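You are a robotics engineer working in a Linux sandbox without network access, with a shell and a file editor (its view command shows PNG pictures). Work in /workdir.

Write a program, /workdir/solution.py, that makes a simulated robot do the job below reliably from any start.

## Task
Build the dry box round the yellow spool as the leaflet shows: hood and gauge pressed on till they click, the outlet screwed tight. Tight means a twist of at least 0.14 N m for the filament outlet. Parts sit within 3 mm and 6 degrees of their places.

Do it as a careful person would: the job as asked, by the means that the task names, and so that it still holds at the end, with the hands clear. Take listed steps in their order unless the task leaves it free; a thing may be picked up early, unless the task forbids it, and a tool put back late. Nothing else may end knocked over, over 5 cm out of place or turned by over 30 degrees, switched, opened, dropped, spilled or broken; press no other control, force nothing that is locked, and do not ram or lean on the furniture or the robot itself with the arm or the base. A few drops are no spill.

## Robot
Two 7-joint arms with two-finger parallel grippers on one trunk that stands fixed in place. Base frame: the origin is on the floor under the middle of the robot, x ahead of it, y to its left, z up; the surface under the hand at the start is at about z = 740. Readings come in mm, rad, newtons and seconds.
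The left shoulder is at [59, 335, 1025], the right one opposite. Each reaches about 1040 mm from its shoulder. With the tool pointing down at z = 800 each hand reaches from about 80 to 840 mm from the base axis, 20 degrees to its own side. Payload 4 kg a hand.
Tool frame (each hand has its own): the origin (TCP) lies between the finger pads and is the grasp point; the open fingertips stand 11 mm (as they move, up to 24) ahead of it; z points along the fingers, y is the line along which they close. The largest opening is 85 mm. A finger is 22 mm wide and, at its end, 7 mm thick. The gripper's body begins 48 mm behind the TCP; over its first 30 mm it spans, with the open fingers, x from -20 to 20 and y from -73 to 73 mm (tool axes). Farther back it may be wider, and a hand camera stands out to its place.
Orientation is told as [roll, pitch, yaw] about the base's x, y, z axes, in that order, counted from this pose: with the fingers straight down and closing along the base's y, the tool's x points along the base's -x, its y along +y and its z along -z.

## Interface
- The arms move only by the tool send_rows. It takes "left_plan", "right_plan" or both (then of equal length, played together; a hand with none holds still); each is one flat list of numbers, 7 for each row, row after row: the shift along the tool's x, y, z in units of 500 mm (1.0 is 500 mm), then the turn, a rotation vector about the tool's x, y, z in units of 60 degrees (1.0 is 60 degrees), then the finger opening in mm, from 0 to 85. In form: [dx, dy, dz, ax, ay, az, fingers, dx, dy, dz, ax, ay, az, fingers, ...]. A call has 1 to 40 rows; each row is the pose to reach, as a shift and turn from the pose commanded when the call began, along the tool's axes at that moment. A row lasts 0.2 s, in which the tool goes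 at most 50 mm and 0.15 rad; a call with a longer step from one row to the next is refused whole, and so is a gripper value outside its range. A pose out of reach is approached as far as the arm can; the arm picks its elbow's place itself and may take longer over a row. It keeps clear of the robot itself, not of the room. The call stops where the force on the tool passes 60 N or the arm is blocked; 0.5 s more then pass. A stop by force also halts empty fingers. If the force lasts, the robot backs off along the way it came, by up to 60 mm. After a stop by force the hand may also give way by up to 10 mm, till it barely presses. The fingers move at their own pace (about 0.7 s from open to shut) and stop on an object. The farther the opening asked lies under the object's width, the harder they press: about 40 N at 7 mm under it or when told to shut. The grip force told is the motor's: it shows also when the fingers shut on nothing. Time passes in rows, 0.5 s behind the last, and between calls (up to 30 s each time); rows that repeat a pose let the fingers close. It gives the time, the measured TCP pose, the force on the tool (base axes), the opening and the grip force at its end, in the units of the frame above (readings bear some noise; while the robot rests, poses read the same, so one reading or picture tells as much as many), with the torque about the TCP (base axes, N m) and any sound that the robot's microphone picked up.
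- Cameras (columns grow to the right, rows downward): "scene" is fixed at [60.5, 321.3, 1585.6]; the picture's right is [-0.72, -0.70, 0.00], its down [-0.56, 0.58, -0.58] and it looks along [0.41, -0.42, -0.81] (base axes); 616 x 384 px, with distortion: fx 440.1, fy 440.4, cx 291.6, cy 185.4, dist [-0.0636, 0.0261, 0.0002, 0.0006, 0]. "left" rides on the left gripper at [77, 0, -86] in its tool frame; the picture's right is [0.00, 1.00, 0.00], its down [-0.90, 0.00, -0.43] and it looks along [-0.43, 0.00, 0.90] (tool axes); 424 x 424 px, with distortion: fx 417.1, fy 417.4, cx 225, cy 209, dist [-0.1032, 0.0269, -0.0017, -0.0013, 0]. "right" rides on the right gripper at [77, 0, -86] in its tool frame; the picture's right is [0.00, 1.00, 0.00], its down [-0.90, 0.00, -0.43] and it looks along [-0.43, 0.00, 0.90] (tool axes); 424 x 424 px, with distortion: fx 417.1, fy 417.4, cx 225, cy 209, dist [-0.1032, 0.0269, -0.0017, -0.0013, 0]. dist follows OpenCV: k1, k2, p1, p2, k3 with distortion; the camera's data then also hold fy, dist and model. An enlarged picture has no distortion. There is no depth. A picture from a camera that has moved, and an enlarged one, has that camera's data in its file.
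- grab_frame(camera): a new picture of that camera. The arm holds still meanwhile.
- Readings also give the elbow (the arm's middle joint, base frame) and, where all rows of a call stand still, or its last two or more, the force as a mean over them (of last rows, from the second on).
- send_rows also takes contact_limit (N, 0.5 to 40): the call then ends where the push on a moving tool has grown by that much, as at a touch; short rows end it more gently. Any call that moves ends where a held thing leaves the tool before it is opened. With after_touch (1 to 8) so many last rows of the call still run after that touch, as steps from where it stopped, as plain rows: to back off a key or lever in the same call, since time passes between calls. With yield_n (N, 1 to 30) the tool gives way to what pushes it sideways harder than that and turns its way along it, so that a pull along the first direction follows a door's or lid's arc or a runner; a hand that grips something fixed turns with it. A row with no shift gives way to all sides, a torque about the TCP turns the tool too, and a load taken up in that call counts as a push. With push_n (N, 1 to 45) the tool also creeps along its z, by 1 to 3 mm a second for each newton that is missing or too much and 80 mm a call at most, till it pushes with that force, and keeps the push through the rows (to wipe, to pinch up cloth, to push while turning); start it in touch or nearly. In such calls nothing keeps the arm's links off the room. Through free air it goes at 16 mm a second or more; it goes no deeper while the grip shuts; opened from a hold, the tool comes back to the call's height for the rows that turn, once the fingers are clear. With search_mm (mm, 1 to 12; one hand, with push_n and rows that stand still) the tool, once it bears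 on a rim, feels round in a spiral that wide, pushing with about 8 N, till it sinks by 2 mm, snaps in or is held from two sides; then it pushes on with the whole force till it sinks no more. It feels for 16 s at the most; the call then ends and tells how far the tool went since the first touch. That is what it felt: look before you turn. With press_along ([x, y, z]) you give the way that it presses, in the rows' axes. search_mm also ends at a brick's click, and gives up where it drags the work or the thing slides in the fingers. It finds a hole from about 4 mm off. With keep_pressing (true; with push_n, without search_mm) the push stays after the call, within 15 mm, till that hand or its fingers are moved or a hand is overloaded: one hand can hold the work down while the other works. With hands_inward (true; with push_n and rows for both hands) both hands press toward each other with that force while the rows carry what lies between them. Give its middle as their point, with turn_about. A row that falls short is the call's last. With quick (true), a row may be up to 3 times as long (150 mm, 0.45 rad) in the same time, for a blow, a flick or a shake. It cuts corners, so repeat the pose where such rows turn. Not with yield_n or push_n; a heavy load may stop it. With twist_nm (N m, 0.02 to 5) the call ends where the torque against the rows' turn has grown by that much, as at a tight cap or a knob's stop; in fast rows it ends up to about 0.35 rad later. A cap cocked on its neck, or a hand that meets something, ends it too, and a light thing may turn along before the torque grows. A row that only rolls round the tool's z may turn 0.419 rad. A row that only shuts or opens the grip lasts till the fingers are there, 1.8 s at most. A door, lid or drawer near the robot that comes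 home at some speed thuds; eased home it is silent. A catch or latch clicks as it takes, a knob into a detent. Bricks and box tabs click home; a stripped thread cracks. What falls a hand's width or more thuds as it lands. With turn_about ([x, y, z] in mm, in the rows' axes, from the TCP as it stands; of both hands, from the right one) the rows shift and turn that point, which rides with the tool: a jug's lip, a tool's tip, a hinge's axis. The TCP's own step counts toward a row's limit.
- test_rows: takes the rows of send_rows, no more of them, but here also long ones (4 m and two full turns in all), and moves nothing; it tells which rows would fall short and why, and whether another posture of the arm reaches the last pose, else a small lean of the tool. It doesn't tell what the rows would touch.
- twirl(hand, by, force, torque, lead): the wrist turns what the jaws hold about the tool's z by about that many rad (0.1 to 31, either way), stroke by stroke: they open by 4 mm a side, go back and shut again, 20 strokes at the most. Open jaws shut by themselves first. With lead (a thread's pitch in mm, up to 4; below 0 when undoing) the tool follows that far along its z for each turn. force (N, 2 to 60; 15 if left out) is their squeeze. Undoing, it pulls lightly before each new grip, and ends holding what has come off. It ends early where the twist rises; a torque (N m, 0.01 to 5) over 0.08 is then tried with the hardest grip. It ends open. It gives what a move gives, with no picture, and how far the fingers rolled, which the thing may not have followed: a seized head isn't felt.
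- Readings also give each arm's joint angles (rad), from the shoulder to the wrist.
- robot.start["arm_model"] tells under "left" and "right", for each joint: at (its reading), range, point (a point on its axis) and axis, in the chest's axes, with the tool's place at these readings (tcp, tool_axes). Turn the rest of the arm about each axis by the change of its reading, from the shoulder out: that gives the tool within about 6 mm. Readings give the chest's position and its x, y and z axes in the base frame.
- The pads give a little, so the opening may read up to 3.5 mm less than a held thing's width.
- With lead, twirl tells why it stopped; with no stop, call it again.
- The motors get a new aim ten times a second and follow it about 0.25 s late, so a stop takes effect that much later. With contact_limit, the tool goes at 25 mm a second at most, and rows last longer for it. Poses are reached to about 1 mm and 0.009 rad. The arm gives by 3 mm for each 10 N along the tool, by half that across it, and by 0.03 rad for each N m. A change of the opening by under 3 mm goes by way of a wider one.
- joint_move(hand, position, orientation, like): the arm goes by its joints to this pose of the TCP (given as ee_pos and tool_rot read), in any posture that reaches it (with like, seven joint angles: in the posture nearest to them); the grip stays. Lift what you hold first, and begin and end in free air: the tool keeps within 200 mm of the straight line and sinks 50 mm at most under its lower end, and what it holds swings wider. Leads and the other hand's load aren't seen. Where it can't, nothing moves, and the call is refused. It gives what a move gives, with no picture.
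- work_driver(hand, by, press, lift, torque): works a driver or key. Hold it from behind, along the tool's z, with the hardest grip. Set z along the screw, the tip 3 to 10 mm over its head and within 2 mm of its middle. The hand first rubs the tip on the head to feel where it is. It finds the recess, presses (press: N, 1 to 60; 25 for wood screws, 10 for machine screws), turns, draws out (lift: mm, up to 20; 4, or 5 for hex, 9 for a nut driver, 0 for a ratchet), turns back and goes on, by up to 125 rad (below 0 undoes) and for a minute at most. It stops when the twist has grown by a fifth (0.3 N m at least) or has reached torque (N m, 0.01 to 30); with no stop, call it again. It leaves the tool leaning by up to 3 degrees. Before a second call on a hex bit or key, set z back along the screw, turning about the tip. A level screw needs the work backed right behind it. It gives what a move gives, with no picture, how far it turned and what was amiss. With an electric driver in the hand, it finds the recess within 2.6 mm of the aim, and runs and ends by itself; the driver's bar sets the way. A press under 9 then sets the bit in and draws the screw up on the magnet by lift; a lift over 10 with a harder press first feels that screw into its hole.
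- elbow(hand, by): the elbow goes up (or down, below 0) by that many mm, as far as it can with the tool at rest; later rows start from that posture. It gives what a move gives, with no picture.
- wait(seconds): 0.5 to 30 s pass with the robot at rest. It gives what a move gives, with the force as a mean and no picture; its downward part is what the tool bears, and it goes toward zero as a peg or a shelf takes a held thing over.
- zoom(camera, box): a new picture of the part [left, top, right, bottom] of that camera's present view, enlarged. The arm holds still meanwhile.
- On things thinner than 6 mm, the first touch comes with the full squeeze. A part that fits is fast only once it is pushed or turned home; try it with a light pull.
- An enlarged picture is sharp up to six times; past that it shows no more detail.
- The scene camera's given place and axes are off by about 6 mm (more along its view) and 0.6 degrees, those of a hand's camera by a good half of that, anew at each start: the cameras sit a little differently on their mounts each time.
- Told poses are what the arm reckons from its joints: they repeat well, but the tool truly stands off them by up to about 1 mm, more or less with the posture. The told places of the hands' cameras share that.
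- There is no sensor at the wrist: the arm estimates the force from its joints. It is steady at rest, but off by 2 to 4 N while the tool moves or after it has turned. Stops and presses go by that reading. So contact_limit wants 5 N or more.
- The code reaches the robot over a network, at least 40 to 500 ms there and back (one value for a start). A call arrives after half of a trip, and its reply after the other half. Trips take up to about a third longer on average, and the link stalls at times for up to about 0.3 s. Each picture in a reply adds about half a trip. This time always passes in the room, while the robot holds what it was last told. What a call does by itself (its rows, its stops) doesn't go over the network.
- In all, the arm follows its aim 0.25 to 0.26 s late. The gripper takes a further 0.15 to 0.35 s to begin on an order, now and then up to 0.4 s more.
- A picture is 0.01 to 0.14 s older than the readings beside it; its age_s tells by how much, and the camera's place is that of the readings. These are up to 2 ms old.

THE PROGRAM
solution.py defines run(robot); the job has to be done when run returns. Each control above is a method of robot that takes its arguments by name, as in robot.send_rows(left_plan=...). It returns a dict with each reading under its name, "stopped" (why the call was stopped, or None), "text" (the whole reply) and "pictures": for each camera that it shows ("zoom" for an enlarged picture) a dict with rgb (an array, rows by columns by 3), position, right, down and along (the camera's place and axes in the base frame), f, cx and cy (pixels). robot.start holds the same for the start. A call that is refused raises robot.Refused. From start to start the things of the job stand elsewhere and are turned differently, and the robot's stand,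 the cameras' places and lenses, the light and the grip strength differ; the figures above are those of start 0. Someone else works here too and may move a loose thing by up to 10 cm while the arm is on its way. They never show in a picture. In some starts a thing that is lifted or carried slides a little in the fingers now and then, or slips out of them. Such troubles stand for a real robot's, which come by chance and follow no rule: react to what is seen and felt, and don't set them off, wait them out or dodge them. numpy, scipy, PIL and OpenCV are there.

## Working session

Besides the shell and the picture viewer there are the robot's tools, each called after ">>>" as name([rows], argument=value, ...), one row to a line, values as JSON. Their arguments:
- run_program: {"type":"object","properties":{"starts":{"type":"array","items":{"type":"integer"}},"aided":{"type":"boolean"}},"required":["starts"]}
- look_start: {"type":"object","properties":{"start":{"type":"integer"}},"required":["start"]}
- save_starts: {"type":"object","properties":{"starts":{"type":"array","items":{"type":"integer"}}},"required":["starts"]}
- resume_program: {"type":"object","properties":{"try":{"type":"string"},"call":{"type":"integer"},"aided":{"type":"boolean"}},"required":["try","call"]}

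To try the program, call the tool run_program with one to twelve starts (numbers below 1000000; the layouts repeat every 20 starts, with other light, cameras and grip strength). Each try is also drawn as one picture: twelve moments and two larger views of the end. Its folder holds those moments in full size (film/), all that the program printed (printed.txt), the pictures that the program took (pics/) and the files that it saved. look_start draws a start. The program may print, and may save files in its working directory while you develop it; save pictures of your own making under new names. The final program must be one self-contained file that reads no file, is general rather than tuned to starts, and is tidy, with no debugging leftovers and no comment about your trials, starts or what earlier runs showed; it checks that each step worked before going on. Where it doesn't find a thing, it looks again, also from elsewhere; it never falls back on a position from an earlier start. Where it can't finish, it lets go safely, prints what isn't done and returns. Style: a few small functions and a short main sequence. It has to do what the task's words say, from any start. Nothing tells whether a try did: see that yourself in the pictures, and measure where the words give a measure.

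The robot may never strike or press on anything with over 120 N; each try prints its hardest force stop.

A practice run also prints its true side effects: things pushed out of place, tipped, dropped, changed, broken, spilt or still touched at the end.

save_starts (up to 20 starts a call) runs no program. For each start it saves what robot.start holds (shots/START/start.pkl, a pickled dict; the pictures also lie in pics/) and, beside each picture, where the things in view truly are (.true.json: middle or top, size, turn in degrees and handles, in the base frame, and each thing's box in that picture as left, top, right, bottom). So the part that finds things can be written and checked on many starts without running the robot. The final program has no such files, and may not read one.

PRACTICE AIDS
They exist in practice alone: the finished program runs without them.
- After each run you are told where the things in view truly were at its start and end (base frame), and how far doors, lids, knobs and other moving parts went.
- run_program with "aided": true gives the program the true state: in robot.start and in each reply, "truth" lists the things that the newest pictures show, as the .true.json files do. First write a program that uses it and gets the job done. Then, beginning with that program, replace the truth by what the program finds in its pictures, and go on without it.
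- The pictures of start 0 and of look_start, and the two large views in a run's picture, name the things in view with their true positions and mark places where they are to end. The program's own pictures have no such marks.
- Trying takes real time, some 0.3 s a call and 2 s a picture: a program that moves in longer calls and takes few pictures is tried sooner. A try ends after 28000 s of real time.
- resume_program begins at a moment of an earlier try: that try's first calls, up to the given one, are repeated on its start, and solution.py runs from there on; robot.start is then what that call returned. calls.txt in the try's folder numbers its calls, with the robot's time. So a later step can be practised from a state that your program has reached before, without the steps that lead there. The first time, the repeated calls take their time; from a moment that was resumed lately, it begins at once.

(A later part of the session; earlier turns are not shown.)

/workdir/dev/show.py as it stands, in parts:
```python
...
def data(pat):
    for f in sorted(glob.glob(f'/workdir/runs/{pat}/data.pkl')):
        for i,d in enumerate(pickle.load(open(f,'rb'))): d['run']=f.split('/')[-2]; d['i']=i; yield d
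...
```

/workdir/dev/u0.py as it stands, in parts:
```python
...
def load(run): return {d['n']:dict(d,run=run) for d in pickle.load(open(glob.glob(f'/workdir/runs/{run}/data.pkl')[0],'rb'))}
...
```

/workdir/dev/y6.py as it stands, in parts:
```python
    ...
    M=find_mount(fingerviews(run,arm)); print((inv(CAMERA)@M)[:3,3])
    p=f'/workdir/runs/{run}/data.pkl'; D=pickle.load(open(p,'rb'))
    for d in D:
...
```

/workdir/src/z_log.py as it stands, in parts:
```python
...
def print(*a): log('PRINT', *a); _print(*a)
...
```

```bash
cd /workdir; sed -n '/SITS spool/,/PICK gauge/p' runs/059_start144/log.txt | cut -c1-210
```

```text
 163  266.4 SITS spool True 0.77 [ 0.2  1.1 -0. ] [551  28 842] yaw 165 tilt 0 ERR [ 1.   1.3 -0. ] 0.6 truetilt 90
 166  279.0    examine hood 0.85 [ 539 -293  840] yaw -48 tilt 0 ERR [-0.2  0.2 -0. ] 0.4 truetilt 0
 168  280.9    examine hood 0.92 [ 539 -293  840] yaw -48 tilt 0 ERR [-0.  -0.3 -0. ] 0.4 truetilt 0
 168  280.9 PICK hood right [ 542. -296.  942.] twist 5.38 lean 0.0 cost 50 True
 173  288.9    grip 0.84 [  -4.2    0.  -203.5] lean [-0.  0.] w 16.0  [0.8 0.6 0. ] 0.7 truetilt 0
 175  298.3    grip 0.59 [   8.8    0.  -219.5] lean [-0.  0.] w 16.0  [-0.1  0.9 -0.1] 0.4 truetilt 6
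 176  298.3    track base True 0.29 [550  28 760] yaw 165 tilt 0 ERR [ 0.8 -0.   0. ] -0.4 truetilt 0
 178  307.9        send_rows ['stopped in row 14 (right hand): the force on the tool changed by as much as was asked; the commanded pose now '] [558.6, 26.2, 1021.8]
 182  315.3    grip 0.27 [   8.8    0.  -219.5] lean [-0.  0.] w 16.3  [-0.6 16.8 -2.4] 0.6 truetilt 16
 183  315.3    track base True 0.26 [551  28 760] yaw 165 tilt 0 ERR [-0.4  0.4 -0. ] -0.3 truetilt 0
 185  323.9        send_rows ['stopped in row 15 (right hand): the force on the tool changed by as much as was asked; the commanded pose now '] [560.4, 26.3, 1020.1]
 189  331.6    grip 0.25 [   8.8    0.  -219.5] lean [-0.  0.] w 16.3  [-0.6 16.9 -2.3] -0.2 truetilt 16
 190  331.6    track base True 0.27 [551  28 760] yaw 165 tilt 0 ERR [-0.4  0.2 -0. ] -0.3 truetilt 0
 192  340.1        send_rows ['stopped in row 15 (right hand): the force on the tool changed by as much as was asked; the commanded pose now '] [560.8, 26.3, 1020.1]
 196  347.6    grip 0.26 [   9.8    0.  -219.5] lean [-0.  0.] w 16.3  [ 0.8 17.2 -2.3] -0.3 truetilt 17
 197  347.6    track base True 0.25 [551  28 760] yaw 165 tilt 0 ERR [-0.3  0.3 -0. ] -0.4 truetilt 0
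 199  356.0        send_rows ['stopped in row 15 (right hand): the force on the tool changed by as much as was asked; the commanded pose now '] [559.4, 24.5, 1020.2]
 200  359.1 PRINT Trouble with the hood: it does not go into its place
 207  379.8    examine hood 0.32 [506 -36 800] yaw 173 tilt 95 ERR [-6.6 37.9 -0.5] 5.1 truetilt 108
 216  426.6    examine hood 0.66 [510 -73 802] yaw 168 tilt 109 ERR [-2.6  1.2  1.8] -0.3 truetilt 108
 219  442.1    examine hood 0.46 [519 -48 797] yaw 168 tilt 80 ERR [ 5.9 26.  -2.7] -0.0 truetilt 108
 219  442.1 SURVEY done
 221  458.6    examine hood 0.73 [513 -72 801] yaw 168 tilt 109 ERR [-0.3  2.   1.5] -0.1 truetilt 108
 223  463.7    examine hood 0.75 [513 -72 801] yaw 168 tilt 109 ERR [-0.4  2.1  1.5] -0.1 truetilt 108
 223  463.7 PICK hood right [ 491. -165.  786.] twist 4.14 lean 0.65 cost 290 False
 230  481.9    grip 0.23 [-180.3    2.   -76.7] lean [-0.  71.6] w 35.8  [ 0.7 -1.2  2.5] -1.0 truetilt 109
 233  490.7    grip 0.22 [-180.3    2.   -76.7] lean [-0.  71.6] w 35.8  [-0.1 -1.4  2.3] -0.2 truetilt 1
 241  502.7   LOWER hood False proud 0.6 F 24.38 lag [-1.1  0.8 12.2] stretch 595
 247  514.5    examine hood 0.92 [ 501 -242  840] yaw 180 tilt 0 ERR [ 0.3 -0.2 -0. ] -0.0 truetilt 0
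 249  516.4    examine hood 0.91 [ 501 -242  840] yaw 180 tilt 0 ERR [-0.1  0.1 -0. ] -0.0 truetilt 0
 249  516.4 PICK hood right [ 497. -242.  942.] twist 2.94 lean 0.0 cost 45 True
 254  525.0    grip 0.72 [  -1.9   -0.  -215.7] lean [-0.  -0.1] w 16.0  [-0.7 -0.9 -0.1] -0.1 truetilt 0
 262  537.9   LOWER hood False proud -0.4 F 21.46 lag [-0.7 -1.5 11.6] stretch 505
 266  545.3 PRINT Trouble with the hood: it slid in the fingers
 268  546.7    examine hood 0.92 [ 501 -243  840] yaw 180 tilt 0 ERR [ 0.6 -0.3 -0. ] -0.1 truetilt 0
 270  548.5    examine hood 0.91 [ 501 -243  840] yaw 180 tilt 0 ERR [ 0.6 -0.3 -0. ] -0.1 truetilt 0
 270  548.5 PICK hood right [ 497. -243.  942.] twist 2.94 lean 0.0 cost 45 True
 275  556.4    grip 0.87 [  -3.9    0.  -202.5] lean [ 0. -0.] w 16.0  [-0.7  0.1  0.4] -0.0 truetilt 0
 276  560.0        send_rows ['stopped in row 12 (right hand): the held thing left the tool; the commanded pose is now the measured one'] [551.0, -91.6, 999.2]
 276  560.0 PRINT Trouble with the hood: stopped in row 12 (right hand): the held thing left the tool
 282  567.6    examine hood 0.71 [ 535 -166  840] yaw 176 tilt 0 ERR [ 0.7 -0.2 -0. ] 0.1 truetilt 0
 284  567.6    examine hood 0.87 [ 535 -166  840] yaw 176 tilt 0 ERR [ 0.8  0.  -0. ] -0.1 truetilt 0
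 286  585.6    examine hood 0.91 [ 534 -166  840] yaw 176 tilt 0 ERR [-0.   0.3 -0. ] 0.1 truetilt 0
 288  587.4    examine hood 0.90 [ 534 -166  840] yaw 176 tilt 0 ERR [-0.3  0.3 -0. ] -0.1 truetilt 0
 288  587.4 PICK hood right [ 530. -165.  942.] twist 2.73 lean 0.0 cost 45 True
 293  595.5    grip 0.85 [  -4.    -0.  -202.7] lean [ 0. -0.] w 16.0  [-0.  -0.2  0.3] 0.1 truetilt 0
 295  600.9    grip 0.75 [  -4.1    0.  -202.7] lean [ 0. -0.] w 16.0  [ 0.5 -1.   0.1] 0.6 truetilt 5
 296  600.9    track base True 0.61 [551  28 760] yaw 165 tilt 0 ERR [-0.2 -0.  -0. ] -0.4 truetilt 0
 299  610.3    grip 0.70 [  -4.1    0.  -206. ] lean [0. 0.] w 16.0  [-0.6  0.5 -0.2] -0.5 truetilt 0
 308  625.1        send_rows ['heard: snap'] [546.7, 29.3, 955.9]
 308  625.1   LOWER hood True proud -0.1 F 5.36 lag [-0.6  0.   3.4] stretch 650
 315  647.3    examine gauge 0.99 [ 305 -107  749] yaw 0 tilt 0 ERR [-0.4 -0.4  0.5]  truetilt 0
 317  649.6    examine gauge 0.99 [ 305 -107  749] yaw 2 tilt 0 ERR [-0.5 -0.1  0.5]  truetilt 0
 317  649.6 PICK gauge left [ 305. -107.  771.] twist 2.14 lean 0.0 cost 25 True
```

View /workdir/runs/059_start144/film.png

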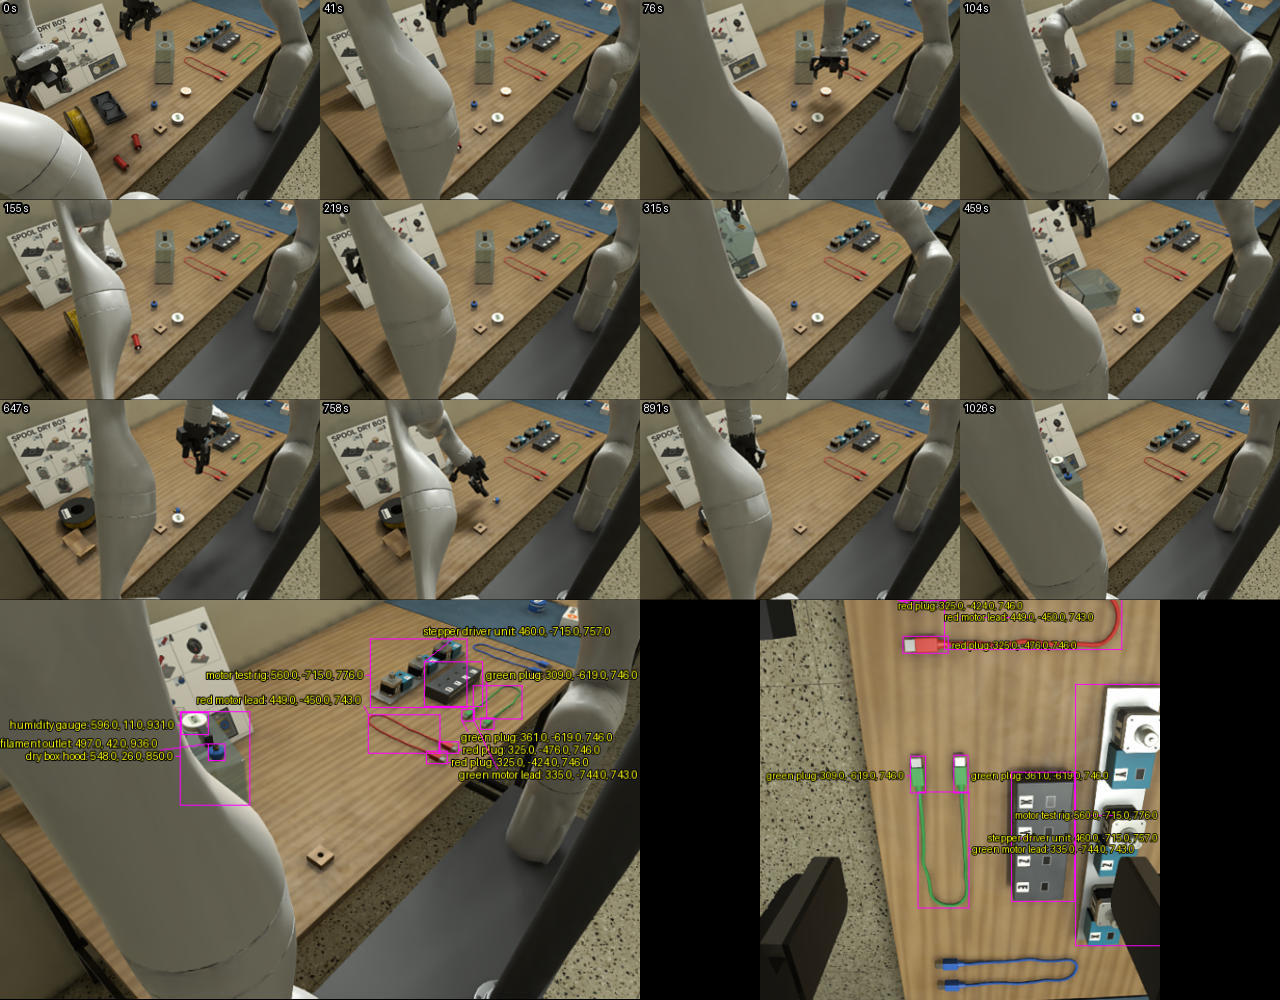

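```bash
cd /workdir; awk '$1>=172 && $1<=207' runs/059_start144/joints.txt | cut -c1-170; cat dev/pics.py; python dev/pics.py 059_start144 173 175 176 182 183 207
```

```text
172 send_ r [ 542 -297  958] [0.0, 0.0, -0.82] q [0.04, 0.48, -0.03, 1.51, 0.01, 1.14, 2.24] w 16.0 F [-0.4, -0.4, -4.7]
174 send_ r [ 576    7 1127] [-0.07, 0.06, 2.87] q [0.68, 0.77, 0.41, 0.46, -0.31, 1.84, -0.76] w 16.0 F [-2.7, -0.3, -0.8]
177 send_ r [ 546   17 1145] [-0.06, 0.05, 2.87] q [0.73, 0.74, 0.47, 0.47, -0.35, 1.9, -0.78] w 16.0 F [-3.0, -0.7, -1.6]
178 send_ r [ 559   26 1022] [-0.02, 0.0, 2.87] q [0.78, 0.78, 0.45, 0.79, -0.32, 1.6, -0.74] w 16.3 F [0.8, 0.8, -2.1]
179 send_ r [ 546   17 1146] [-0.04, 0.04, 2.87] q [0.72, 0.76, 0.44, 0.42, -0.32, 1.93, -0.79] w 16.3 F [0.3, 0.2, -4.1]
180 send_ r [ 579    0 1144] [-0.08, 0.09, 2.87] q [0.67, 0.75, 0.43, 0.45, -0.32, 1.85, -0.74] w 16.3 F [-0.6, 1.5, -3.2]
182 send_ r [ 579    0 1145] [-0.08, 0.09, 2.87] q [0.67, 0.75, 0.43, 0.45, -0.32, 1.85, -0.74] w 16.3 F [-0.5, 1.1, -2.9]
184 send_ r [ 546   16 1146] [-0.06, 0.05, 2.87] q [0.72, 0.73, 0.43, 0.47, -0.31, 1.89, -0.79] w 16.3 F [0.8, 0.4, -4.0]
185 send_ r [ 560   26 1020] [-0.02, 0.0, 2.87] q [0.77, 0.79, 0.44, 0.79, -0.32, 1.59, -0.73] w 16.3 F [-0.1, -1.5, -1.0]
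186 send_ r [ 547   15 1145] [-0.06, 0.05, 2.87] q [0.72, 0.74, 0.43, 0.47, -0.32, 1.9, -0.78] w 16.3 F [-1.7, -0.3, -1.8]
187 send_ r [ 581   -2 1145] [-0.09, 0.08, 2.87] q [0.66, 0.75, 0.43, 0.45, -0.32, 1.85, -0.73] w 16.3 F [0.5, 1.2, -2.4]
189 send_ r [ 580   -1 1144] [-0.09, 0.08, 2.87] q [0.66, 0.75, 0.43, 0.45, -0.32, 1.85, -0.73] w 16.3 F [0.1, 0.6, -1.3]
191 send_ r [ 548   15 1145] [-0.06, 0.05, 2.87] q [0.72, 0.74, 0.42, 0.47, -0.31, 1.89, -0.78] w 16.3 F [-0.3, -0.1, -2.4]
192 send_ r [ 561   26 1020] [-0.02, 0.0, 2.87] q [0.77, 0.79, 0.44, 0.79, -0.32, 1.59, -0.73] w 16.3 F [-1.2, 0.9, -1.3]
193 send_ r [ 548   16 1145] [-0.06, 0.05, 2.87] q [0.72, 0.74, 0.43, 0.45, -0.32, 1.9, -0.79] w 16.3 F [0.0, -0.3, -4.5]
194 send_ r [ 580   -2 1144] [-0.1, 0.09, 2.87] q [0.67, 0.74, 0.42, 0.48, -0.32, 1.82, -0.73] w 16.3 F [-1.2, 0.9, -3.7]
196 send_ r [ 580   -2 1144] [-0.1, 0.09, 2.87] q [0.66, 0.74, 0.42, 0.48, -0.32, 1.82, -0.73] w 16.3 F [-1.9, 1.2, -4.0]
198 send_ r [ 547   15 1146] [-0.06, 0.05, 2.87] q [0.72, 0.73, 0.42, 0.48, -0.31, 1.88, -0.78] w 16.0 F [0.3, -0.3, -3.3]
199 send_ r [ 559   24 1020] [-0.01, 0.0, 2.87] q [0.77, 0.79, 0.44, 0.79, -0.32, 1.6, -0.73] w 0.0 F [-0.7, -1.3, 1.0]
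200 send_ r [ 546   15 1146] [-0.06, 0.04, 2.87] q [0.72, 0.73, 0.43, 0.48, -0.32, 1.89, -0.79] w 0.0 F [1.0, 0.0, -0.6]
201 send_ r [ 546   15 1146] [-0.06, 0.04, 2.87] q [0.72, 0.73, 0.43, 0.48, -0.32, 1.89, -0.79] w 0.0 F [0.8, -0.2, 0.1]
202 send_ r [ 546   15 1146] [-0.06, 0.04, 2.87] q [0.72, 0.73, 0.43, 0.48, -0.32, 1.89, -0.79] w 14.1 F [0.8, -0.2, 0.2]
203 send_ r [ 543   13 1191] [-0.13, 0.11, 2.86] q [0.72, 0.66, 0.43, 0.46, -0.31, 1.88, -0.79] w 14.1 F [-0.4, -0.8, 1.8]
204 send_ r [ 543   13 1226] [-0.2, 0.16, 2.86] q [0.73, 0.61, 0.43, 0.46, -0.31, 1.84, -0.79] w 85.1 F [-0.8, 0.6, 1.6]
205 send_ r [ 379 -520 1100] [-0.0, -0.0, -1.6] q [-0.13, 0.14, 0.48, 1.54, -0.06, 1.47, 2.16] w 85.1 F [2.1, 1.0, 0.4]
206 send_ l [ 575    7 1071] [0.0, 0.0, 2.87] q [0.57, 0.79, 0.04, 0.59, -0.03, 1.76, -0.27] w 85.1 F [0.4, -0.1, -0.1]
import sys,cv2,numpy as np,json,os
run=sys.argv[1]; S=int(os.environ.get('S',256)); ims=[]
for n in sys.argv[2:]:
    im=cv2.resize(cv2.imread(f'/workdir/runs/{run}/pics/{int(n):03d}_zoom.png'),(S,S),interpolation=cv2.INTER_AREA); cv2.putText(im,n,(2,14),0,.5,(255,0,255)); ims.append(im)
k=1280//S
while len(ims)%k: ims.append(ims[0]*0)
cv2.imwrite('/tmp/m.png',np.vstack([np.hstack(ims[i:i+k]) for i in range(0,len(ims),k)]))[ WARN:0@0.009] global loadsave.cpp:275 findDecoder imread_('/workdir/runs/059_start144/pics/173_zoom.png'): can't open/read file: check file path/integrity
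Traceback (most recent call last):
  File "/workdir/dev/pics.py", line 4, in <module>
    im=cv2.resize(cv2.imread(f'/workdir/runs/{run}/pics/{int(n):03d}_zoom.png'),(S,S),interpolation=cv2.INTER_AREA); cv2.putText(im,n,(2,14),0,.5,(255,0,255)); ims.append(im)
cv2.error: OpenCV(4.12.0) /io/opencv/modules/imgproc/src/resize.cpp:4208: error: (-215:Assertion failed) !ssize.empty() in function 'resize'
```

View /tmp/m.png

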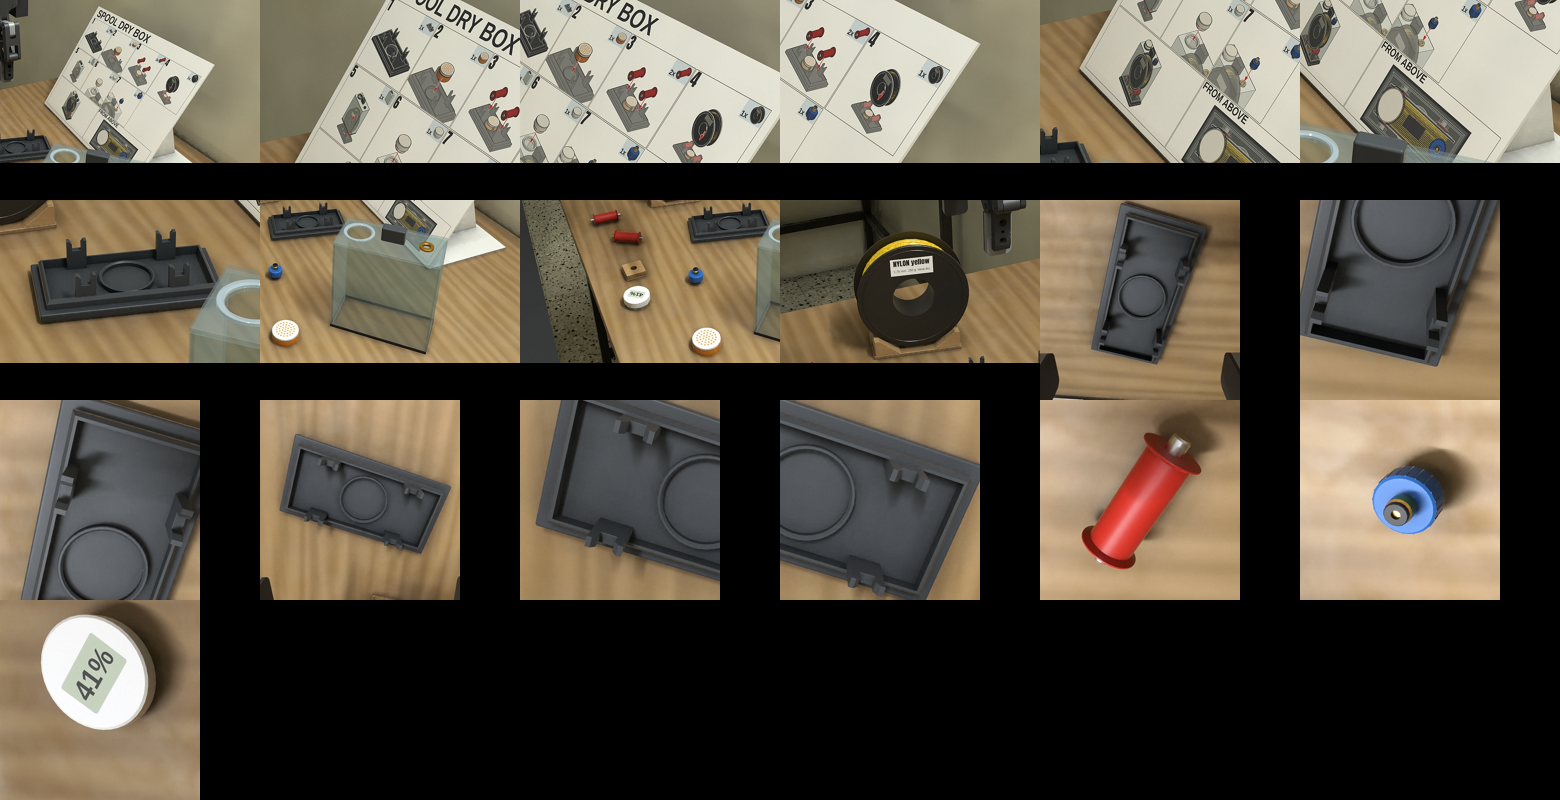

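```bash
cd /workdir; cat > dev/dp.py <<'EOF'
# dp.py RUN n1 n2 ...: montage of the logged pictures by call number
import sys,cv2,numpy as np,os,pickle
run=sys.argv[1]; S=int(os.environ.get('S',320)); ims=[]
D={d['n']:d for d in pickle.load(open(f'/workdir/runs/{run}/data.pkl','rb'))}
for n in sys.argv[2:]:
    d=D[min(D,key=lambda k:abs(k-int(n)))]
    im=cv2.resize(np.ascontiguousarray(d['pic']['rgb'][...,::-1]).astype(np.uint8),(S,S),interpolation=cv2.INTER_AREA); cv2.putText(im,str(d['n']),(2,14),0,.5,(255,0,255)); ims.append(im)
    print(d['n'],[(t['name'].split()[-1],[round(c) for c in t['centre']],t['yaw'],t['tilt']) for t in d['truth'] if any(k in t['name'] for k in ('hood','spool','outlet','gauge','pod','base'))])
k=min(len(ims),1280//S)
while len(ims)%k: ims.append(ims[0]*0)
cv2.imwrite('/tmp/m.png',np.vstack([np.hstack(ims[i:i+k]) for i in range(0,len(ims),k)]))
EOF
python dev/dp.py 059_start144 173 175 176 181 183 195 197 207 | cut -c1-330
```

```text
173 [('base', [551, 28, 760], 165.0, 0), ('roller', [510, 39, 774], 165.0, 90), ('roller', [592, 17, 774], -15.0, 90), ('pod', [550, 28, 759], 59.0, 0), ('spool', [550, 27, 842], -16.0, 90), ('hood', [539, -293, 855], -48.0, 0), ('gauge', [308, -108, 749], 142.0, 0), ('outlet', [421, -101, 754], -47.0, 0), ('stand', [325, -30, 7
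175 [('base', [551, 28, 760], 165.0, 0), ('roller', [510, 38, 774], 164.0, 90), ('roller', [591, 16, 774], -15.0, 90), ('pod', [550, 28, 759], 59.0, 0), ('spool', [569, 97, 789], -15.0, 24), ('hood', [577, 16, 1008], 164.0, 6), ('gauge', [308, -108, 749], 142.0, 0), ('outlet', [421, -101, 754], -47.0, 0), ('chock', [485, 197, 75
176 [('base', [551, 28, 760], 165.0, 0), ('roller', [510, 38, 774], 164.0, 90), ('roller', [591, 16, 774], -15.0, 90), ('pod', [550, 28, 759], 59.0, 0), ('spool', [569, 97, 789], -15.0, 24), ('hood', [577, 16, 1008], 164.0, 6), ('gauge', [308, -108, 749], 142.0, 0), ('outlet', [421, -101, 754], -47.0, 0), ('chock', [485, 197, 75
181 [('base', [551, 28, 760], 165.0, 0), ('roller', [510, 38, 774], 165.0, 90), ('roller', [591, 16, 774], -15.0, 90), ('pod', [550, 28, 759], 59.0, 0), ('spool', [570, 100, 788], -16.0, 24), ('hood', [587, 25, 1029], 164.0, 16), ('gauge', [308, -108, 749], 142.0, 0), ('outlet', [421, -101, 754], -47.0, 0)]
183 [('base', [551, 28, 760], 165.0, 0), ('roller', [510, 38, 774], 165.0, 90), ('roller', [591, 16, 774], -15.0, 90), ('pod', [550, 28, 759], 59.0, 0), ('spool', [570, 100, 788], -16.0, 24), ('hood', [587, 25, 1029], 164.0, 16), ('gauge', [308, -108, 749], 142.0, 0), ('outlet', [421, -101, 754], -47.0, 0)]
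195 [('base', [551, 28, 760], 165.0, 0), ('roller', [510, 38, 774], 165.0, 90), ('roller', [591, 16, 774], -15.0, 90), ('pod', [550, 28, 759], 59.0, 0), ('spool', [571, 102, 788], -16.0, 23), ('hood', [589, 25, 1029], 165.0, 17), ('gauge', [308, -108, 749], 142.0, 0), ('outlet', [421, -101, 754], -47.0, 0)]
197 [('base', [551, 28, 760], 165.0, 0), ('roller', [510, 38, 774], 165.0, 90), ('roller', [591, 16, 774], -15.0, 90), ('pod', [550, 28, 759], 59.0, 0), ('spool', [571, 102, 788], -16.0, 23), ('hood', [589, 25, 1029], 165.0, 17), ('gauge', [308, -108, 749], 142.0, 0), ('outlet', [421, -101, 754], -47.0, 0)]
207 [('base', [551, 28, 760], 165.0, 0), ('roller', [511, 40, 774], 165.0, 90), ('roller', [592, 17, 774], -15.0, 90), ('pod', [550, 28, 759], 59.0, 0), ('spool', [588, 137, 764], -15.0, 2), ('hood', [513, -74, 800], 168.0, 108), ('gauge', [305, -107, 749], 143.0, 0), ('outlet', [331, -137, 753], 138.0, 90), ('chock', [478, 214,
```

View /tmp/m.png

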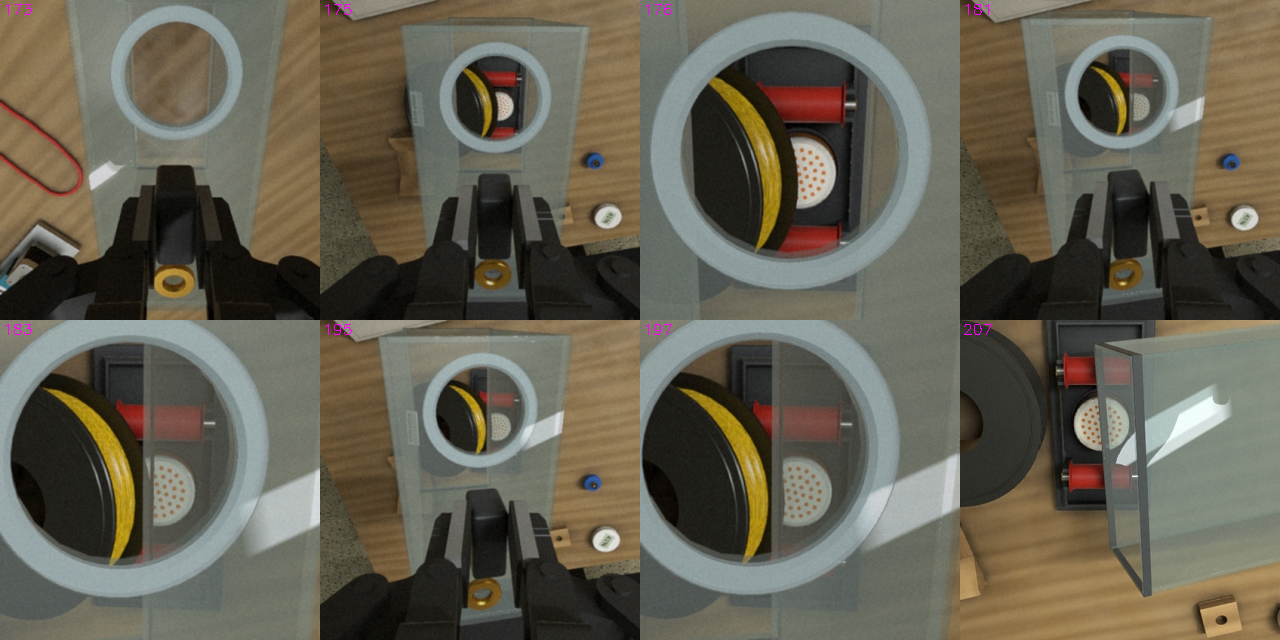

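```bash
cd /workdir; sed -n '/SITS spool/,/PICK gauge/p' runs/059_start142/log.txt | cut -c1-170 | grep -v "examine hood 0.[89]"; echo; grep -E "outlet" runs/059_start150/log.txt | cut -c1-150 | head -14
```

```text
 202  339.8 SITS spool True 0.75 [ 0.4 -0.2 -0. ] [519 -30 842] yaw 87 tilt 0 ERR [ 0.1 -2.2 -0. ] -0.1 truetilt 90
 207  354.2 PICK hood right [ 514. -250.  943.] twist 4.37 lean 0.0 cost 1 True
 212  361.2    grip 0.87 [  -4.6    0.  -202.2] lean [0.  0.1] w 15.9  [ 0.7  0.4 -0. ] 0.3 truetilt 0
 213  364.6        send_rows ['stopped in row 12 (right hand): the held thing left the tool; the commanded pose is now the measured one'] [525.6, -216.7, 1116.4]
 213  364.6 PRINT Trouble with the hood: stopped in row 12 (right hand): the held thing left the tool
 219  371.7    examine hood 0.28 [ 331 -287  779] yaw 149 tilt 90 ERR [  7.2 -34.2  -5.5] -89.9 truetilt 99
 223  387.4    examine hood 0.58 [ 323 -250  789] yaw -128 tilt 93 ERR [-1.1  3.   5.3] -6.6 truetilt 99
 226  401.3    examine hood 0.54 [ 320 -253  779] yaw -120 tilt 90 ERR [-3.7  0.2 -5.5] 0.7 truetilt 99
 231  436.8 SURVEY done
 234  453.2    examine hood 0.63 [ 321 -253  789] yaw -126 tilt 93 ERR [-2.7  0.2  5.3] -4.7 truetilt 99
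 236  453.2    examine hood 0.47 [ 324 -254  779] yaw 60 tilt 90 ERR [ 0.2 -1.4 -5.5] 0.8 truetilt 99
 238  465.6    examine hood 0.64 [ 321 -253  789] yaw -126 tilt 93 ERR [-2.7  0.   5.3] -4.6 truetilt 99
 240  465.6    examine hood 0.49 [ 324 -254  779] yaw 60 tilt 90 ERR [ 0.2 -1.2 -5.5] 1.0 truetilt 99
 240  465.6 PICK hood right [ 237. -207.  800.] twist 5.13 lean 0.38 cost 568 False
 241  478.9        send_rows ['right hand out of reach, approached as far as the arm can: row 11 (row 11: joint 4 at its end (1 is at the sho'] [214.5, -199.6, 898.1]
 241  478.9 PRINT Trouble with the hood: the right hand fell short
 246  493.6    examine hood 0.63 [ 320 -254  789] yaw -126 tilt 93 ERR [-4.  -0.8  5.3] -4.7 truetilt 99
 248  493.6    examine hood 0.54 [ 327 -259  779] yaw -124 tilt 90 ERR [ 2.8 -5.9 -5.5] -2.9 truetilt 99
 250  505.0    examine hood 0.62 [ 320 -253  789] yaw -126 tilt 93 ERR [-4.  -0.5  5.3] -4.7 truetilt 99
 252  505.0    examine hood 0.53 [ 327 -259  779] yaw -124 tilt 90 ERR [ 2.8 -5.8 -5.5] -2.8 truetilt 99
 252  505.0 PICK hood left [ 236. -207.  800.] twist 0.71 lean 0.38 cost 571 False
 258  527.2    grip 0.35 [182.8   2.  -89.7] lean [ -0.  -71.6] w 35.1  [ 4.6 -1.3  2.2] -4.5 truetilt 94
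 265  537.4   LOWER hood False proud -9.4 F -0.04 lag [ 0.3 -0.1 -0.1] stretch 506
 269  542.8 PRINT Trouble with the hood: it slid in the fingers
 271  546.2    examine hood 0.64 [ 312 -252  789] yaw -126 tilt 93 ERR [-4.4 -1.   6.3] -4.7 truetilt 99
 273  546.2    examine hood 0.52 [ 314 -253  779] yaw -120 tilt 90 ERR [-1.6 -2.4 -4.5] 0.8 truetilt 99
 275  558.5    examine hood 0.62 [ 312 -253  789] yaw -126 tilt 93 ERR [-4.  -1.7  6.3] -4.7 truetilt 99
 277  558.5    examine hood 0.50 [ 315 -254  779] yaw 60 tilt 90 ERR [-0.9 -3.  -4.5] 0.9 truetilt 99
 277  558.5 PICK hood left [ 228. -206.  800.] twist 0.72 lean 0.38 cost 595 False
 281  579.8 PRINT Trouble with the hood: the fingers missed it
 287  589.1    examine hood 0.67 [ 311 -251  794] yaw 52 tilt 95 ERR [-4.9  0.9 11. ] -6.8 truetilt 99
 289  589.1    examine hood 0.66 [ 311 -251  794] yaw 52 tilt 95 ERR [-4.9  0.9 11.1] -6.8 truetilt 99
 291  604.2    examine hood 0.53 [ 315 -255  779] yaw 60 tilt 90 ERR [-1.4 -2.5 -4.5] 1.2 truetilt 99
 293  604.2    examine hood 0.53 [ 315 -255  779] yaw 60 tilt 90 ERR [-1.1 -2.6 -4.5] 1.2 truetilt 99
 295  620.0    examine hood 0.53 [ 314 -254  779] yaw 60 tilt 90 ERR [-1.7 -2.2 -4.5] 1.3 truetilt 99
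 297  620.0    examine hood 0.52 [ 314 -254  779] yaw 60 tilt 90 ERR [-1.8 -2.2 -4.5] 1.3 truetilt 99
 299  635.0    examine hood 0.52 [ 314 -254  779] yaw 60 tilt 90 ERR [-1.6 -2.1 -4.5] 1.3 truetilt 99
 301  635.0    examine hood 0.53 [ 314 -254  779] yaw 60 tilt 90 ERR [-1.6 -2.1 -4.5] 1.3 truetilt 99
 301  635.0 PICK hood left [ 233. -205.  794.] twist 0.74 lean 0.32 cost 498 False
 308  661.3    grip 0.25 [180.3  -2.  -76.7] lean [ -0.  -71.6] w 36.3  [-0.3 -4.9  5.2] 1.6 truetilt 94
 312  672.9    grip 0.18 [180.3  -2.  -76.7] lean [ -0.  -71.6] w 36.0  [ 2.3 -8.8 19.8] -0.7 truetilt 4
 316  678.1   LOWER hood False proud 5.6 F 22.37 lag [-2.8 -0.5  5.2] stretch 468
 327  704.2 PICK hood right [334. 192. 943.] twist 4.67 lean 0.0 cost 2 True
 332  711.6    grip 0.79 [  -3.6   -0.  -202.2] lean [-0. -0.] w 15.9  [-0.5  0.2  0.1] -0.4 truetilt 0
 334  719.1    grip 0.74 [  -3.3   -0.  -213.1] lean [-0.  -0.1] w 15.9  [-0.3  0.3  0.2] 0.0 truetilt 0
 335  719.1    track base True 0.56 [520 -28 760] yaw 87 tilt 0 ERR [-0.6  1.1 -0. ] 0.1 truetilt 0
 338  728.5    grip 0.76 [  -3.1   -0.  -218.2] lean [-0.  -0.2] w 15.9  [-0.9  0.1  0. ] 0.2 truetilt 1
 347  742.0        send_rows ['heard: snap'] [519.4, -32.3, 968.7]
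 347  742.0   LOWER hood True proud 0.5 F 5.01 lag [-0.6 -1.1  3.9] stretch 601
 353  752.1    examine gauge 0.61 [ 421 -229  761] yaw 163 tilt 66 ERR [ 1.9 -2.1 12. ]  truetilt 0
 355  752.1    examine gauge 0.93 [ 420 -227  749] yaw -2 tilt 0 ERR [1.3 0.4 0.5]  truetilt 0
 357  756.8    examine gauge 0.98 [ 420 -227  749] yaw -2 tilt 0 ERR [1.5 0.1 0.5]  truetilt 0
 359  758.8    examine gauge 0.99 [ 420 -227  749] yaw -3 tilt 0 ERR [1.2 0.3 0.5]  truetilt 0
 359  758.8 PICK gauge right [ 420. -227.  771.] twist 3.59 lean 0.0 cost 0 True

  34   44.0    examine outlet 0.90 [480  81 754] yaw 4 tilt 0 ERR [-1.8  2.   0. ]  truetilt 0
 266  507.9    examine outlet 0.01 [480  82 754] yaw 4 tilt 0 ERR [-25.3 215.7   1. ]  truetilt 90
 270  513.2    examine outlet 0.55 [ 504 -134  757] yaw -163 tilt 86 ERR [-0.8  0.   4.5]  truetilt 90
 273  520.2    examine outlet 0.82 [ 506 -135  753] yaw -164 tilt 90 ERR [ 0.9 -1.1  0.1]  truetilt 90
 276  527.8    examine outlet 0.55 [ 506 -135  753] yaw -163 tilt 90 ERR [ 1.3 -1.4  0.1]  truetilt 90
 279  535.1    examine outlet 0.83 [ 505 -135  754] yaw -165 tilt 94 ERR [ 0.3 -1.1  0.7]  truetilt 90
 279  535.1 PRINT Trouble with the outlet: no hand can take it
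 284  548.0    examine outlet 0.82 [ 506 -135  753] yaw -163 tilt 90 ERR [ 0.8 -1.2  0.1]  truetilt 90
 284  548.0 PRINT Trouble with the outlet: no hand can take it
 289  560.9    examine outlet 0.82 [ 506 -135  753] yaw -164 tilt 90 ERR [ 0.9 -1.2  0.1]  truetilt 90
 289  560.9 PRINT Trouble with the outlet: no hand can take it
 294  573.2    examine outlet 0.82 [ 504 -136  757] yaw -164 tilt 90 ERR [-1.1 -2.   3.9]  truetilt 90
 294  573.2 PRINT Trouble with the outlet: no hand can take it
 299  585.4    examine outlet 0.82 [ 505 -136  756] yaw -163 tilt 90 ERR [-0.5 -1.8  3.2]  truetilt 90
```

View /workdir/runs/059_start142/film.png

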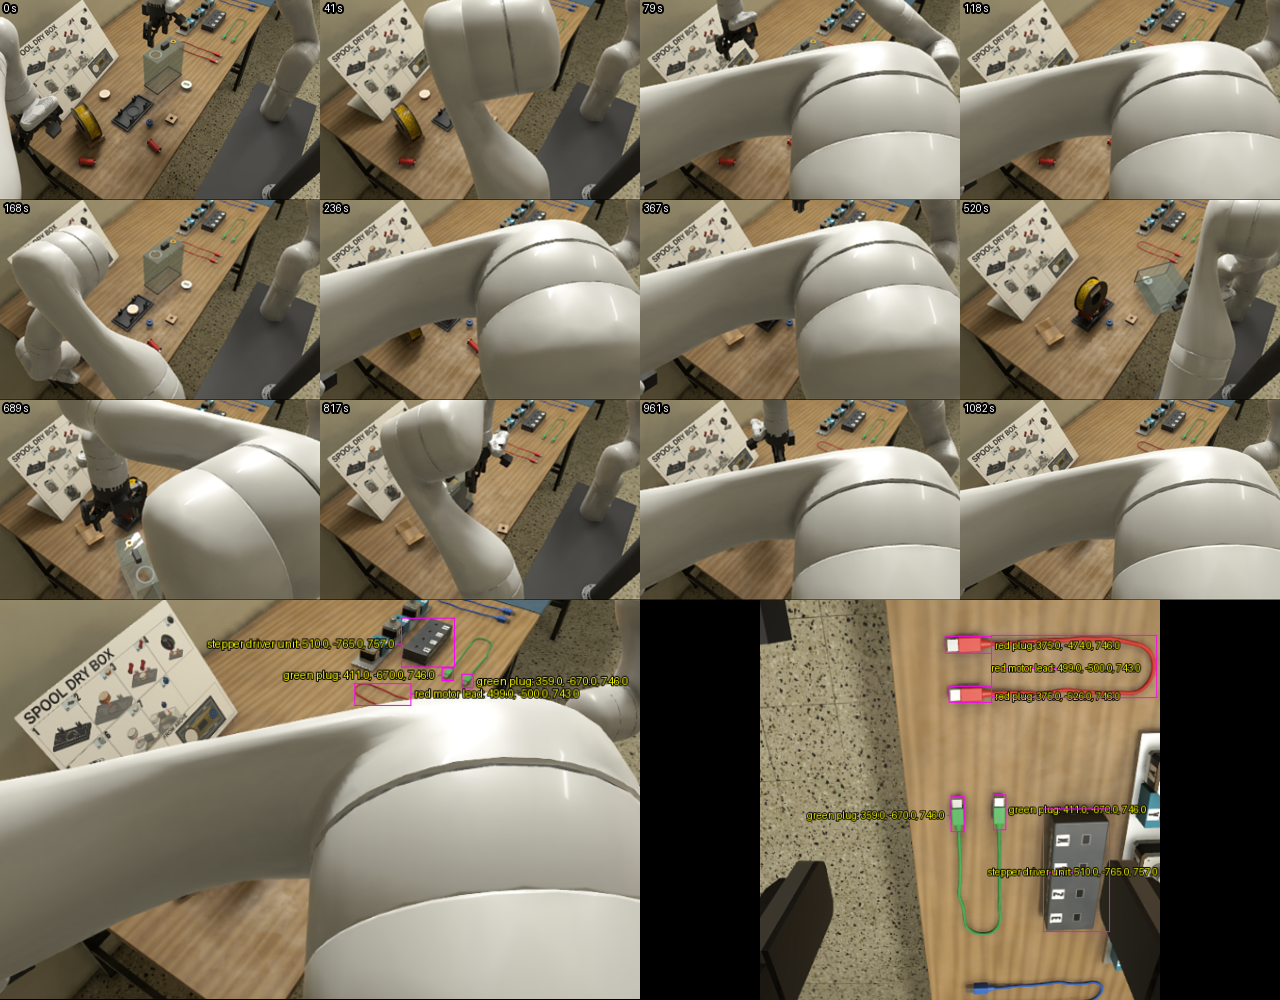

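```bash
cd /workdir; cat > dev/moves.py <<'EOF'
# moves.py RUN word...: when the named things moved
import sys,pickle,numpy as np
last={}
for d in pickle.load(open(f'/workdir/runs/{sys.argv[1]}/data.pkl','rb')):
    for t in d['truth']:
        if any(t['name'].endswith(w) for w in sys.argv[2:]):
            c=np.array(t['centre']); o=last.get(t['name'])
            if o is None or np.linalg.norm(c-o[1])>4: print(d['n'],'(prev seen',o and o[0],')',t['name'],c,t['yaw'],t['tilt'],'load',d['load'])
            last[t['name']]=(d['n'],c)
EOF
python dev/moves.py 059_start142 stand chock outlet; echo; python dev/moves.py 059_start150 outlet "filament spool"; grep -n "stand" runs/059_start142/log.txt | cut -c1-150; awk '$1>=306 && $1<=324' runs/059_start142/joints.txt | cut -c1-150
```

```text
8 (prev seen None ) filament outlet [433. -17. 754.] -174.0 0 load None
12 (prev seen None ) outlet stand [375. -80. 747.] -90.0 0 load None
48 (prev seen None ) spool chock [595. 138. 753.] -18.0 0 load None
311 (prev seen 307 ) outlet stand [315. -64. 747.] -73.0 0 load hood
394 (prev seen 389 ) filament outlet [433. -17. 770.] -174.0 1 load outlet
396 (prev seen 394 ) filament outlet [351.  31. 775.] -170.0 1 load outlet
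408 (prev seen 396 ) filament outlet [351.  30. 754.] -170.0 0 load None
415 (prev seen 410 ) filament outlet [351.  31. 770.] -170.0 0 load outlet
417 (prev seen 415 ) filament outlet [ 516.  -82. 1016.] 156.0 1 load outlet
420 (prev seen 418 ) filament outlet [517. -82. 981.] 156.0 1 load outlet

8 (prev seen None ) small filament spool [485. 208. 817.] -28.0 90 load None
8 (prev seen None ) filament outlet [482.  79. 754.] 79.0 0 load None
141 (prev seen 136 ) small filament spool [486. 208. 833.] -28.0 90 load spool
148 (prev seen 141 ) small filament spool [421.  90. 762.] -77.0 180 load None
148 (prev seen 141 ) filament outlet [ 551. -190.  753.] 80.0 90 load None
158 (prev seen 152 ) small filament spool [422.  91. 777.] -78.0 180 load spool
160 (prev seen 158 ) small filament spool [ 350. -242.  833.] 174.0 90 load spool
173 (prev seen 160 ) small filament spool [ 349. -242.  810.] 176.0 90 load None
180 (prev seen 175 ) small filament spool [ 349. -240.  825.] -180.0 90 load spool
182 (prev seen 180 ) small filament spool [456.   9. 907.] 178.0 90 load spool
185 (prev seen 183 ) small filament spool [459. -67. 877.] 175.0 89 load spool
201 (prev seen 185 ) small filament spool [459. -67. 841.] -179.0 90 load None
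213 (prev seen 211 ) filament outlet [ 505. -134.  753.] 16.0 90 load hood
11:  35   38.1    examine stand 0.84 [375 -83 747] yaw -0 tilt 0 ERR [-0.2 -2.9  0. ]  truetilt 0
306 send_ l [ 232 -205  810] [-0.0, -0.32, -0.52] q [1.25, 0.75, -0.22, 1.66, 0.7, 0.64, 1.71] w 36.3 F [0.2, 1.9, -3.0]
308 send_ l [ 232 -205  810] [-0.0, -0.32, -0.52] q [1.25, 0.75, -0.22, 1.66, 0.7, 0.64, 1.71] w 36.3 F [0.2, 1.4, -3.2]
309 send_ l [356 225 957] [0.0, 1.25, 1.05] q [-0.89, 1.06, -0.97, 1.77, -0.24, 1.35, 2.16] w 36.0 F [5.1, -2.3, -0.1]
310 send_ l [356 225 957] [0.01, 1.25, 1.06] q [-0.89, 1.06, -0.97, 1.77, -0.24, 1.36, 2.15] w 36.0 F [4.9, -1.7, -1.1]
312 send_ l [356 225 957] [0.01, 1.25, 1.06] q [-0.89, 1.06, -0.97, 1.77, -0.24, 1.36, 2.15] w 36.0 F [4.8, -1.4, -1.5]
313 send_ l [356 224 943] [-0.02, 1.25, 1.03] q [-0.88, 1.1, -0.95, 1.76, -0.22, 1.34, 2.18] w 36.0 F [2.4, -2.4, 3.6]
314 send_ l [355 224 942] [-0.04, 1.26, 1.01] q [-0.88, 1.1, -0.96, 1.77, -0.22, 1.34, 2.18] w 36.0 F [1.6, -1.5, 11.6]
315 send_ l [353 224 941] [-0.04, 1.26, 1.0] q [-0.88, 1.11, -0.96, 1.77, -0.22, 1.34, 2.19] w 36.0 F [-0.7, -0.8, 15.9]
316 send_ l [353 224 940] [-0.03, 1.27, 1.0] q [-0.88, 1.12, -0.95, 1.77, -0.22, 1.34, 2.19] w 36.0 F [-1.3, -0.5, 22.3]
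317 send_ l [354 224 941] [-0.02, 1.26, 1.02] q [-0.88, 1.11, -0.95, 1.77, -0.22, 1.34, 2.18] w 36.0 F [-0.2, -1.5, 13.6]
318 send_ l [354 225 941] [-0.02, 1.26, 1.01] q [-0.88, 1.11, -0.95, 1.77, -0.22, 1.34, 2.18] w 48.3 F [5.5, -2.1, 3.1]
319 send_ l [377 262 951] [0.01, 1.25, 1.06] q [-0.9, 1.1, -0.94, 1.64, -0.2, 1.47, 2.16] w 48.3 F [3.8, -1.5, 2.7]
320 send_ l [377 262 986] [0.01, 1.25, 1.06] q [-0.92, 1.04, -0.98, 1.63, -0.24, 1.52, 2.12] w 85.2 F [5.2, -0.9, 1.6]
321 send_ l [ 377  195 1070] [0.0, 0.0, 2.62] q [-0.25, 0.14, -0.74, 1.67, 0.1, 1.36, 0.01] w 85.2 F [4.1, -4.4, -0.7]
323 send_ l [ 379  520 1100] [-0.0, 0.0, 1.6] q [-0.88, 0.16, -0.41, 1.52, 0.06, 1.47, 2.01] w 85.2 F [3.1, -2.2, 0.4]
324 send_ r [ 303  209 1068] [-0.0, -0.0, -0.52] q [0.95, 0.79, -0.6, 0.7, 0.42, 1.74, 1.28] w 85.2 F [0.4, 1.4, 1.3]
```

```bash
cd /workdir; cat dev/u0.py | head -50; python dev/dp.py 059_start150 273 279 284 | cut -c1-300
```

```text
import sys,pickle,time,glob,os
sys.path.insert(0,'/workdir/dev')
from vis0 import save
for f in ('a_head','b_things','c_see','d_arm','e_scene','f_job'): exec(open(f'/workdir/src/{f}.py').read())
np.set_printoptions(precision=2,suppress=True,linewidth=200)
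NAMES = {'base': 'dry box base', 'pod': 'desiccant pod', 'roller': 'spool roller', 'spool': 'small filament spool', 'hood': 'dry box hood',
         'gauge': 'humidity gauge', 'outlet': 'filament outlet', 'leaflet': 'dry box leaflet', 'chock': 'spool chock', 'stand': 'outlet stand'}
HALF={'base':20,'pod':9,'roller':13,'spool':70,'hood':100,'gauge':9.5,'outlet':14,'leaflet':133,'stand':7,'chock':13}
def true_pose(name, t):
    T = pose(*t['centre'][:2], t['centre'][2] - HALF[name], np.radians(t['yaw'])+PI/2*(name=='roller'))
    if abs(T[2,3]-740)<1.1: T[2,3]=740
    return T
def load(run): return {d['n']:dict(d,run=run) for d in pickle.load(open(glob.glob(f'/workdir/runs/{run}/data.pkl')[0],'rb'))}
def arm_of(d):
    a=Arm.__new__(Arm); a.T,a.mount,a.wood,a.width,a.grip=d['T'],d['mount'],d['wood'],d['width'],d['grip']; a.load=d['load'] and Thing(d['load']); return a
def view(d,past=True): v=arm_of(d).view_of(d['pic'],past); v.raw=d['pic']['rgb']; return v
def scene_of(d):
    s=Scene(); pool=[s.base,*s.parts,s.leaflet,s.chock,s.stand]
    for n,T,seat in d['things']:
        t=next(t for t in pool if t.name==n); pool.remove(t); t.seen,t.seat=T,seat
    return s
def thing(s,n): return next(t for t in [s.base,*s.parts] if t.name==n)
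def raw(v,text=''):
    im=np.ascontiguousarray(np.clip(255*(v.raw/255)**.8,0,255).astype(np.uint8)); cv2.putText(im,text,(2,14),0,.45,(255,0,255)); return im
def drawm(v,T,marks,text=''):
    im=raw(v,text); r=max(1.7,.8*v.scale(apply(T,marks[0].points.mean(0))))
    for c,_,u,n in v.outlines(T,marks,r):
        fit,shade=v.map(c); a=sample(fit,u-r*n); b=np.clip((sample(shade,u-r*n,-9)-sample(shade,u+r*n,9))/.25,0,1); h=sample(v.hidden,u,1)
        for p,x,y,z in zip(u,a,b,h): cv2.circle(im,(int(np.clip(p[0],-999,999)),int(np.clip(p[1],-999,999))),1,(128,128,128) if z>.5 else (255,0,0) if x<.5 else (0,0,255) if y<.5 else (0,255,0),-1)
    return im
def drawe(v,T,marks,text='',reach=.6):
    im=raw(v,text); pl,n,off,c=v.edges(T,marks,max(2,reach*v.scale(apply(T,marks[0].points.mean(0)))))
    for q,cc in zip(v.project(pl)[::2],c[::2]): cv2.circle(im,(int(round(q[0])),int(round(q[1]))),0,(0,255,0) if cc>.03 else (255,0,0),-1)
    return im
if __name__=='__main__' and sys.argv[0].endswith('u0.py'):
    D=load(sys.argv[1]); size=int(os.environ.get('S',320)); save('/tmp/m.png',[cv2.resize(raw(view(D[int(n)]),n),(size,size),interpolation=cv2.INTER_AREA) for n in sys.argv[2:]],1280//size)
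273 [('base', [459, -67, 760], 2.0, 0), ('roller', [416, -69, 774], 2.0, 90), ('roller', [501, -65, 774], 2.0, 90), ('pod', [459, -67, 759], 20.0, 0), ('spool', [459, -67, 841], -178.0, 90), ('hood', [459, -67, 850], -178.0, 0), ('gauge', [509, -65, 931], -92.0, 0), ('outlet', [505, -134, 753], 16.0
279 [('base', [459, -67, 760], 2.0, 0), ('roller', [416, -69, 774], 2.0, 90), ('roller', [501, -65, 774], 2.0, 90), ('pod', [459, -67, 759], 20.0, 0), ('spool', [459, -67, 841], -178.0, 90), ('hood', [459, -67, 850], -178.0, 0), ('gauge', [509, -65, 931], -92.0, 0), ('outlet', [505, -134, 753], 16.0
284 [('base', [459, -67, 760], 2.0, 0), ('roller', [416, -69, 774], 2.0, 90), ('roller', [501, -65, 774], 2.0, 90), ('pod', [459, -67, 759], 20.0, 0), ('spool', [459, -67, 841], -178.0, 90), ('hood', [459, -67, 850], -178.0, 0), ('gauge', [509, -65, 931], -92.0, 0), ('outlet', [505, -134, 753], 16.0
```

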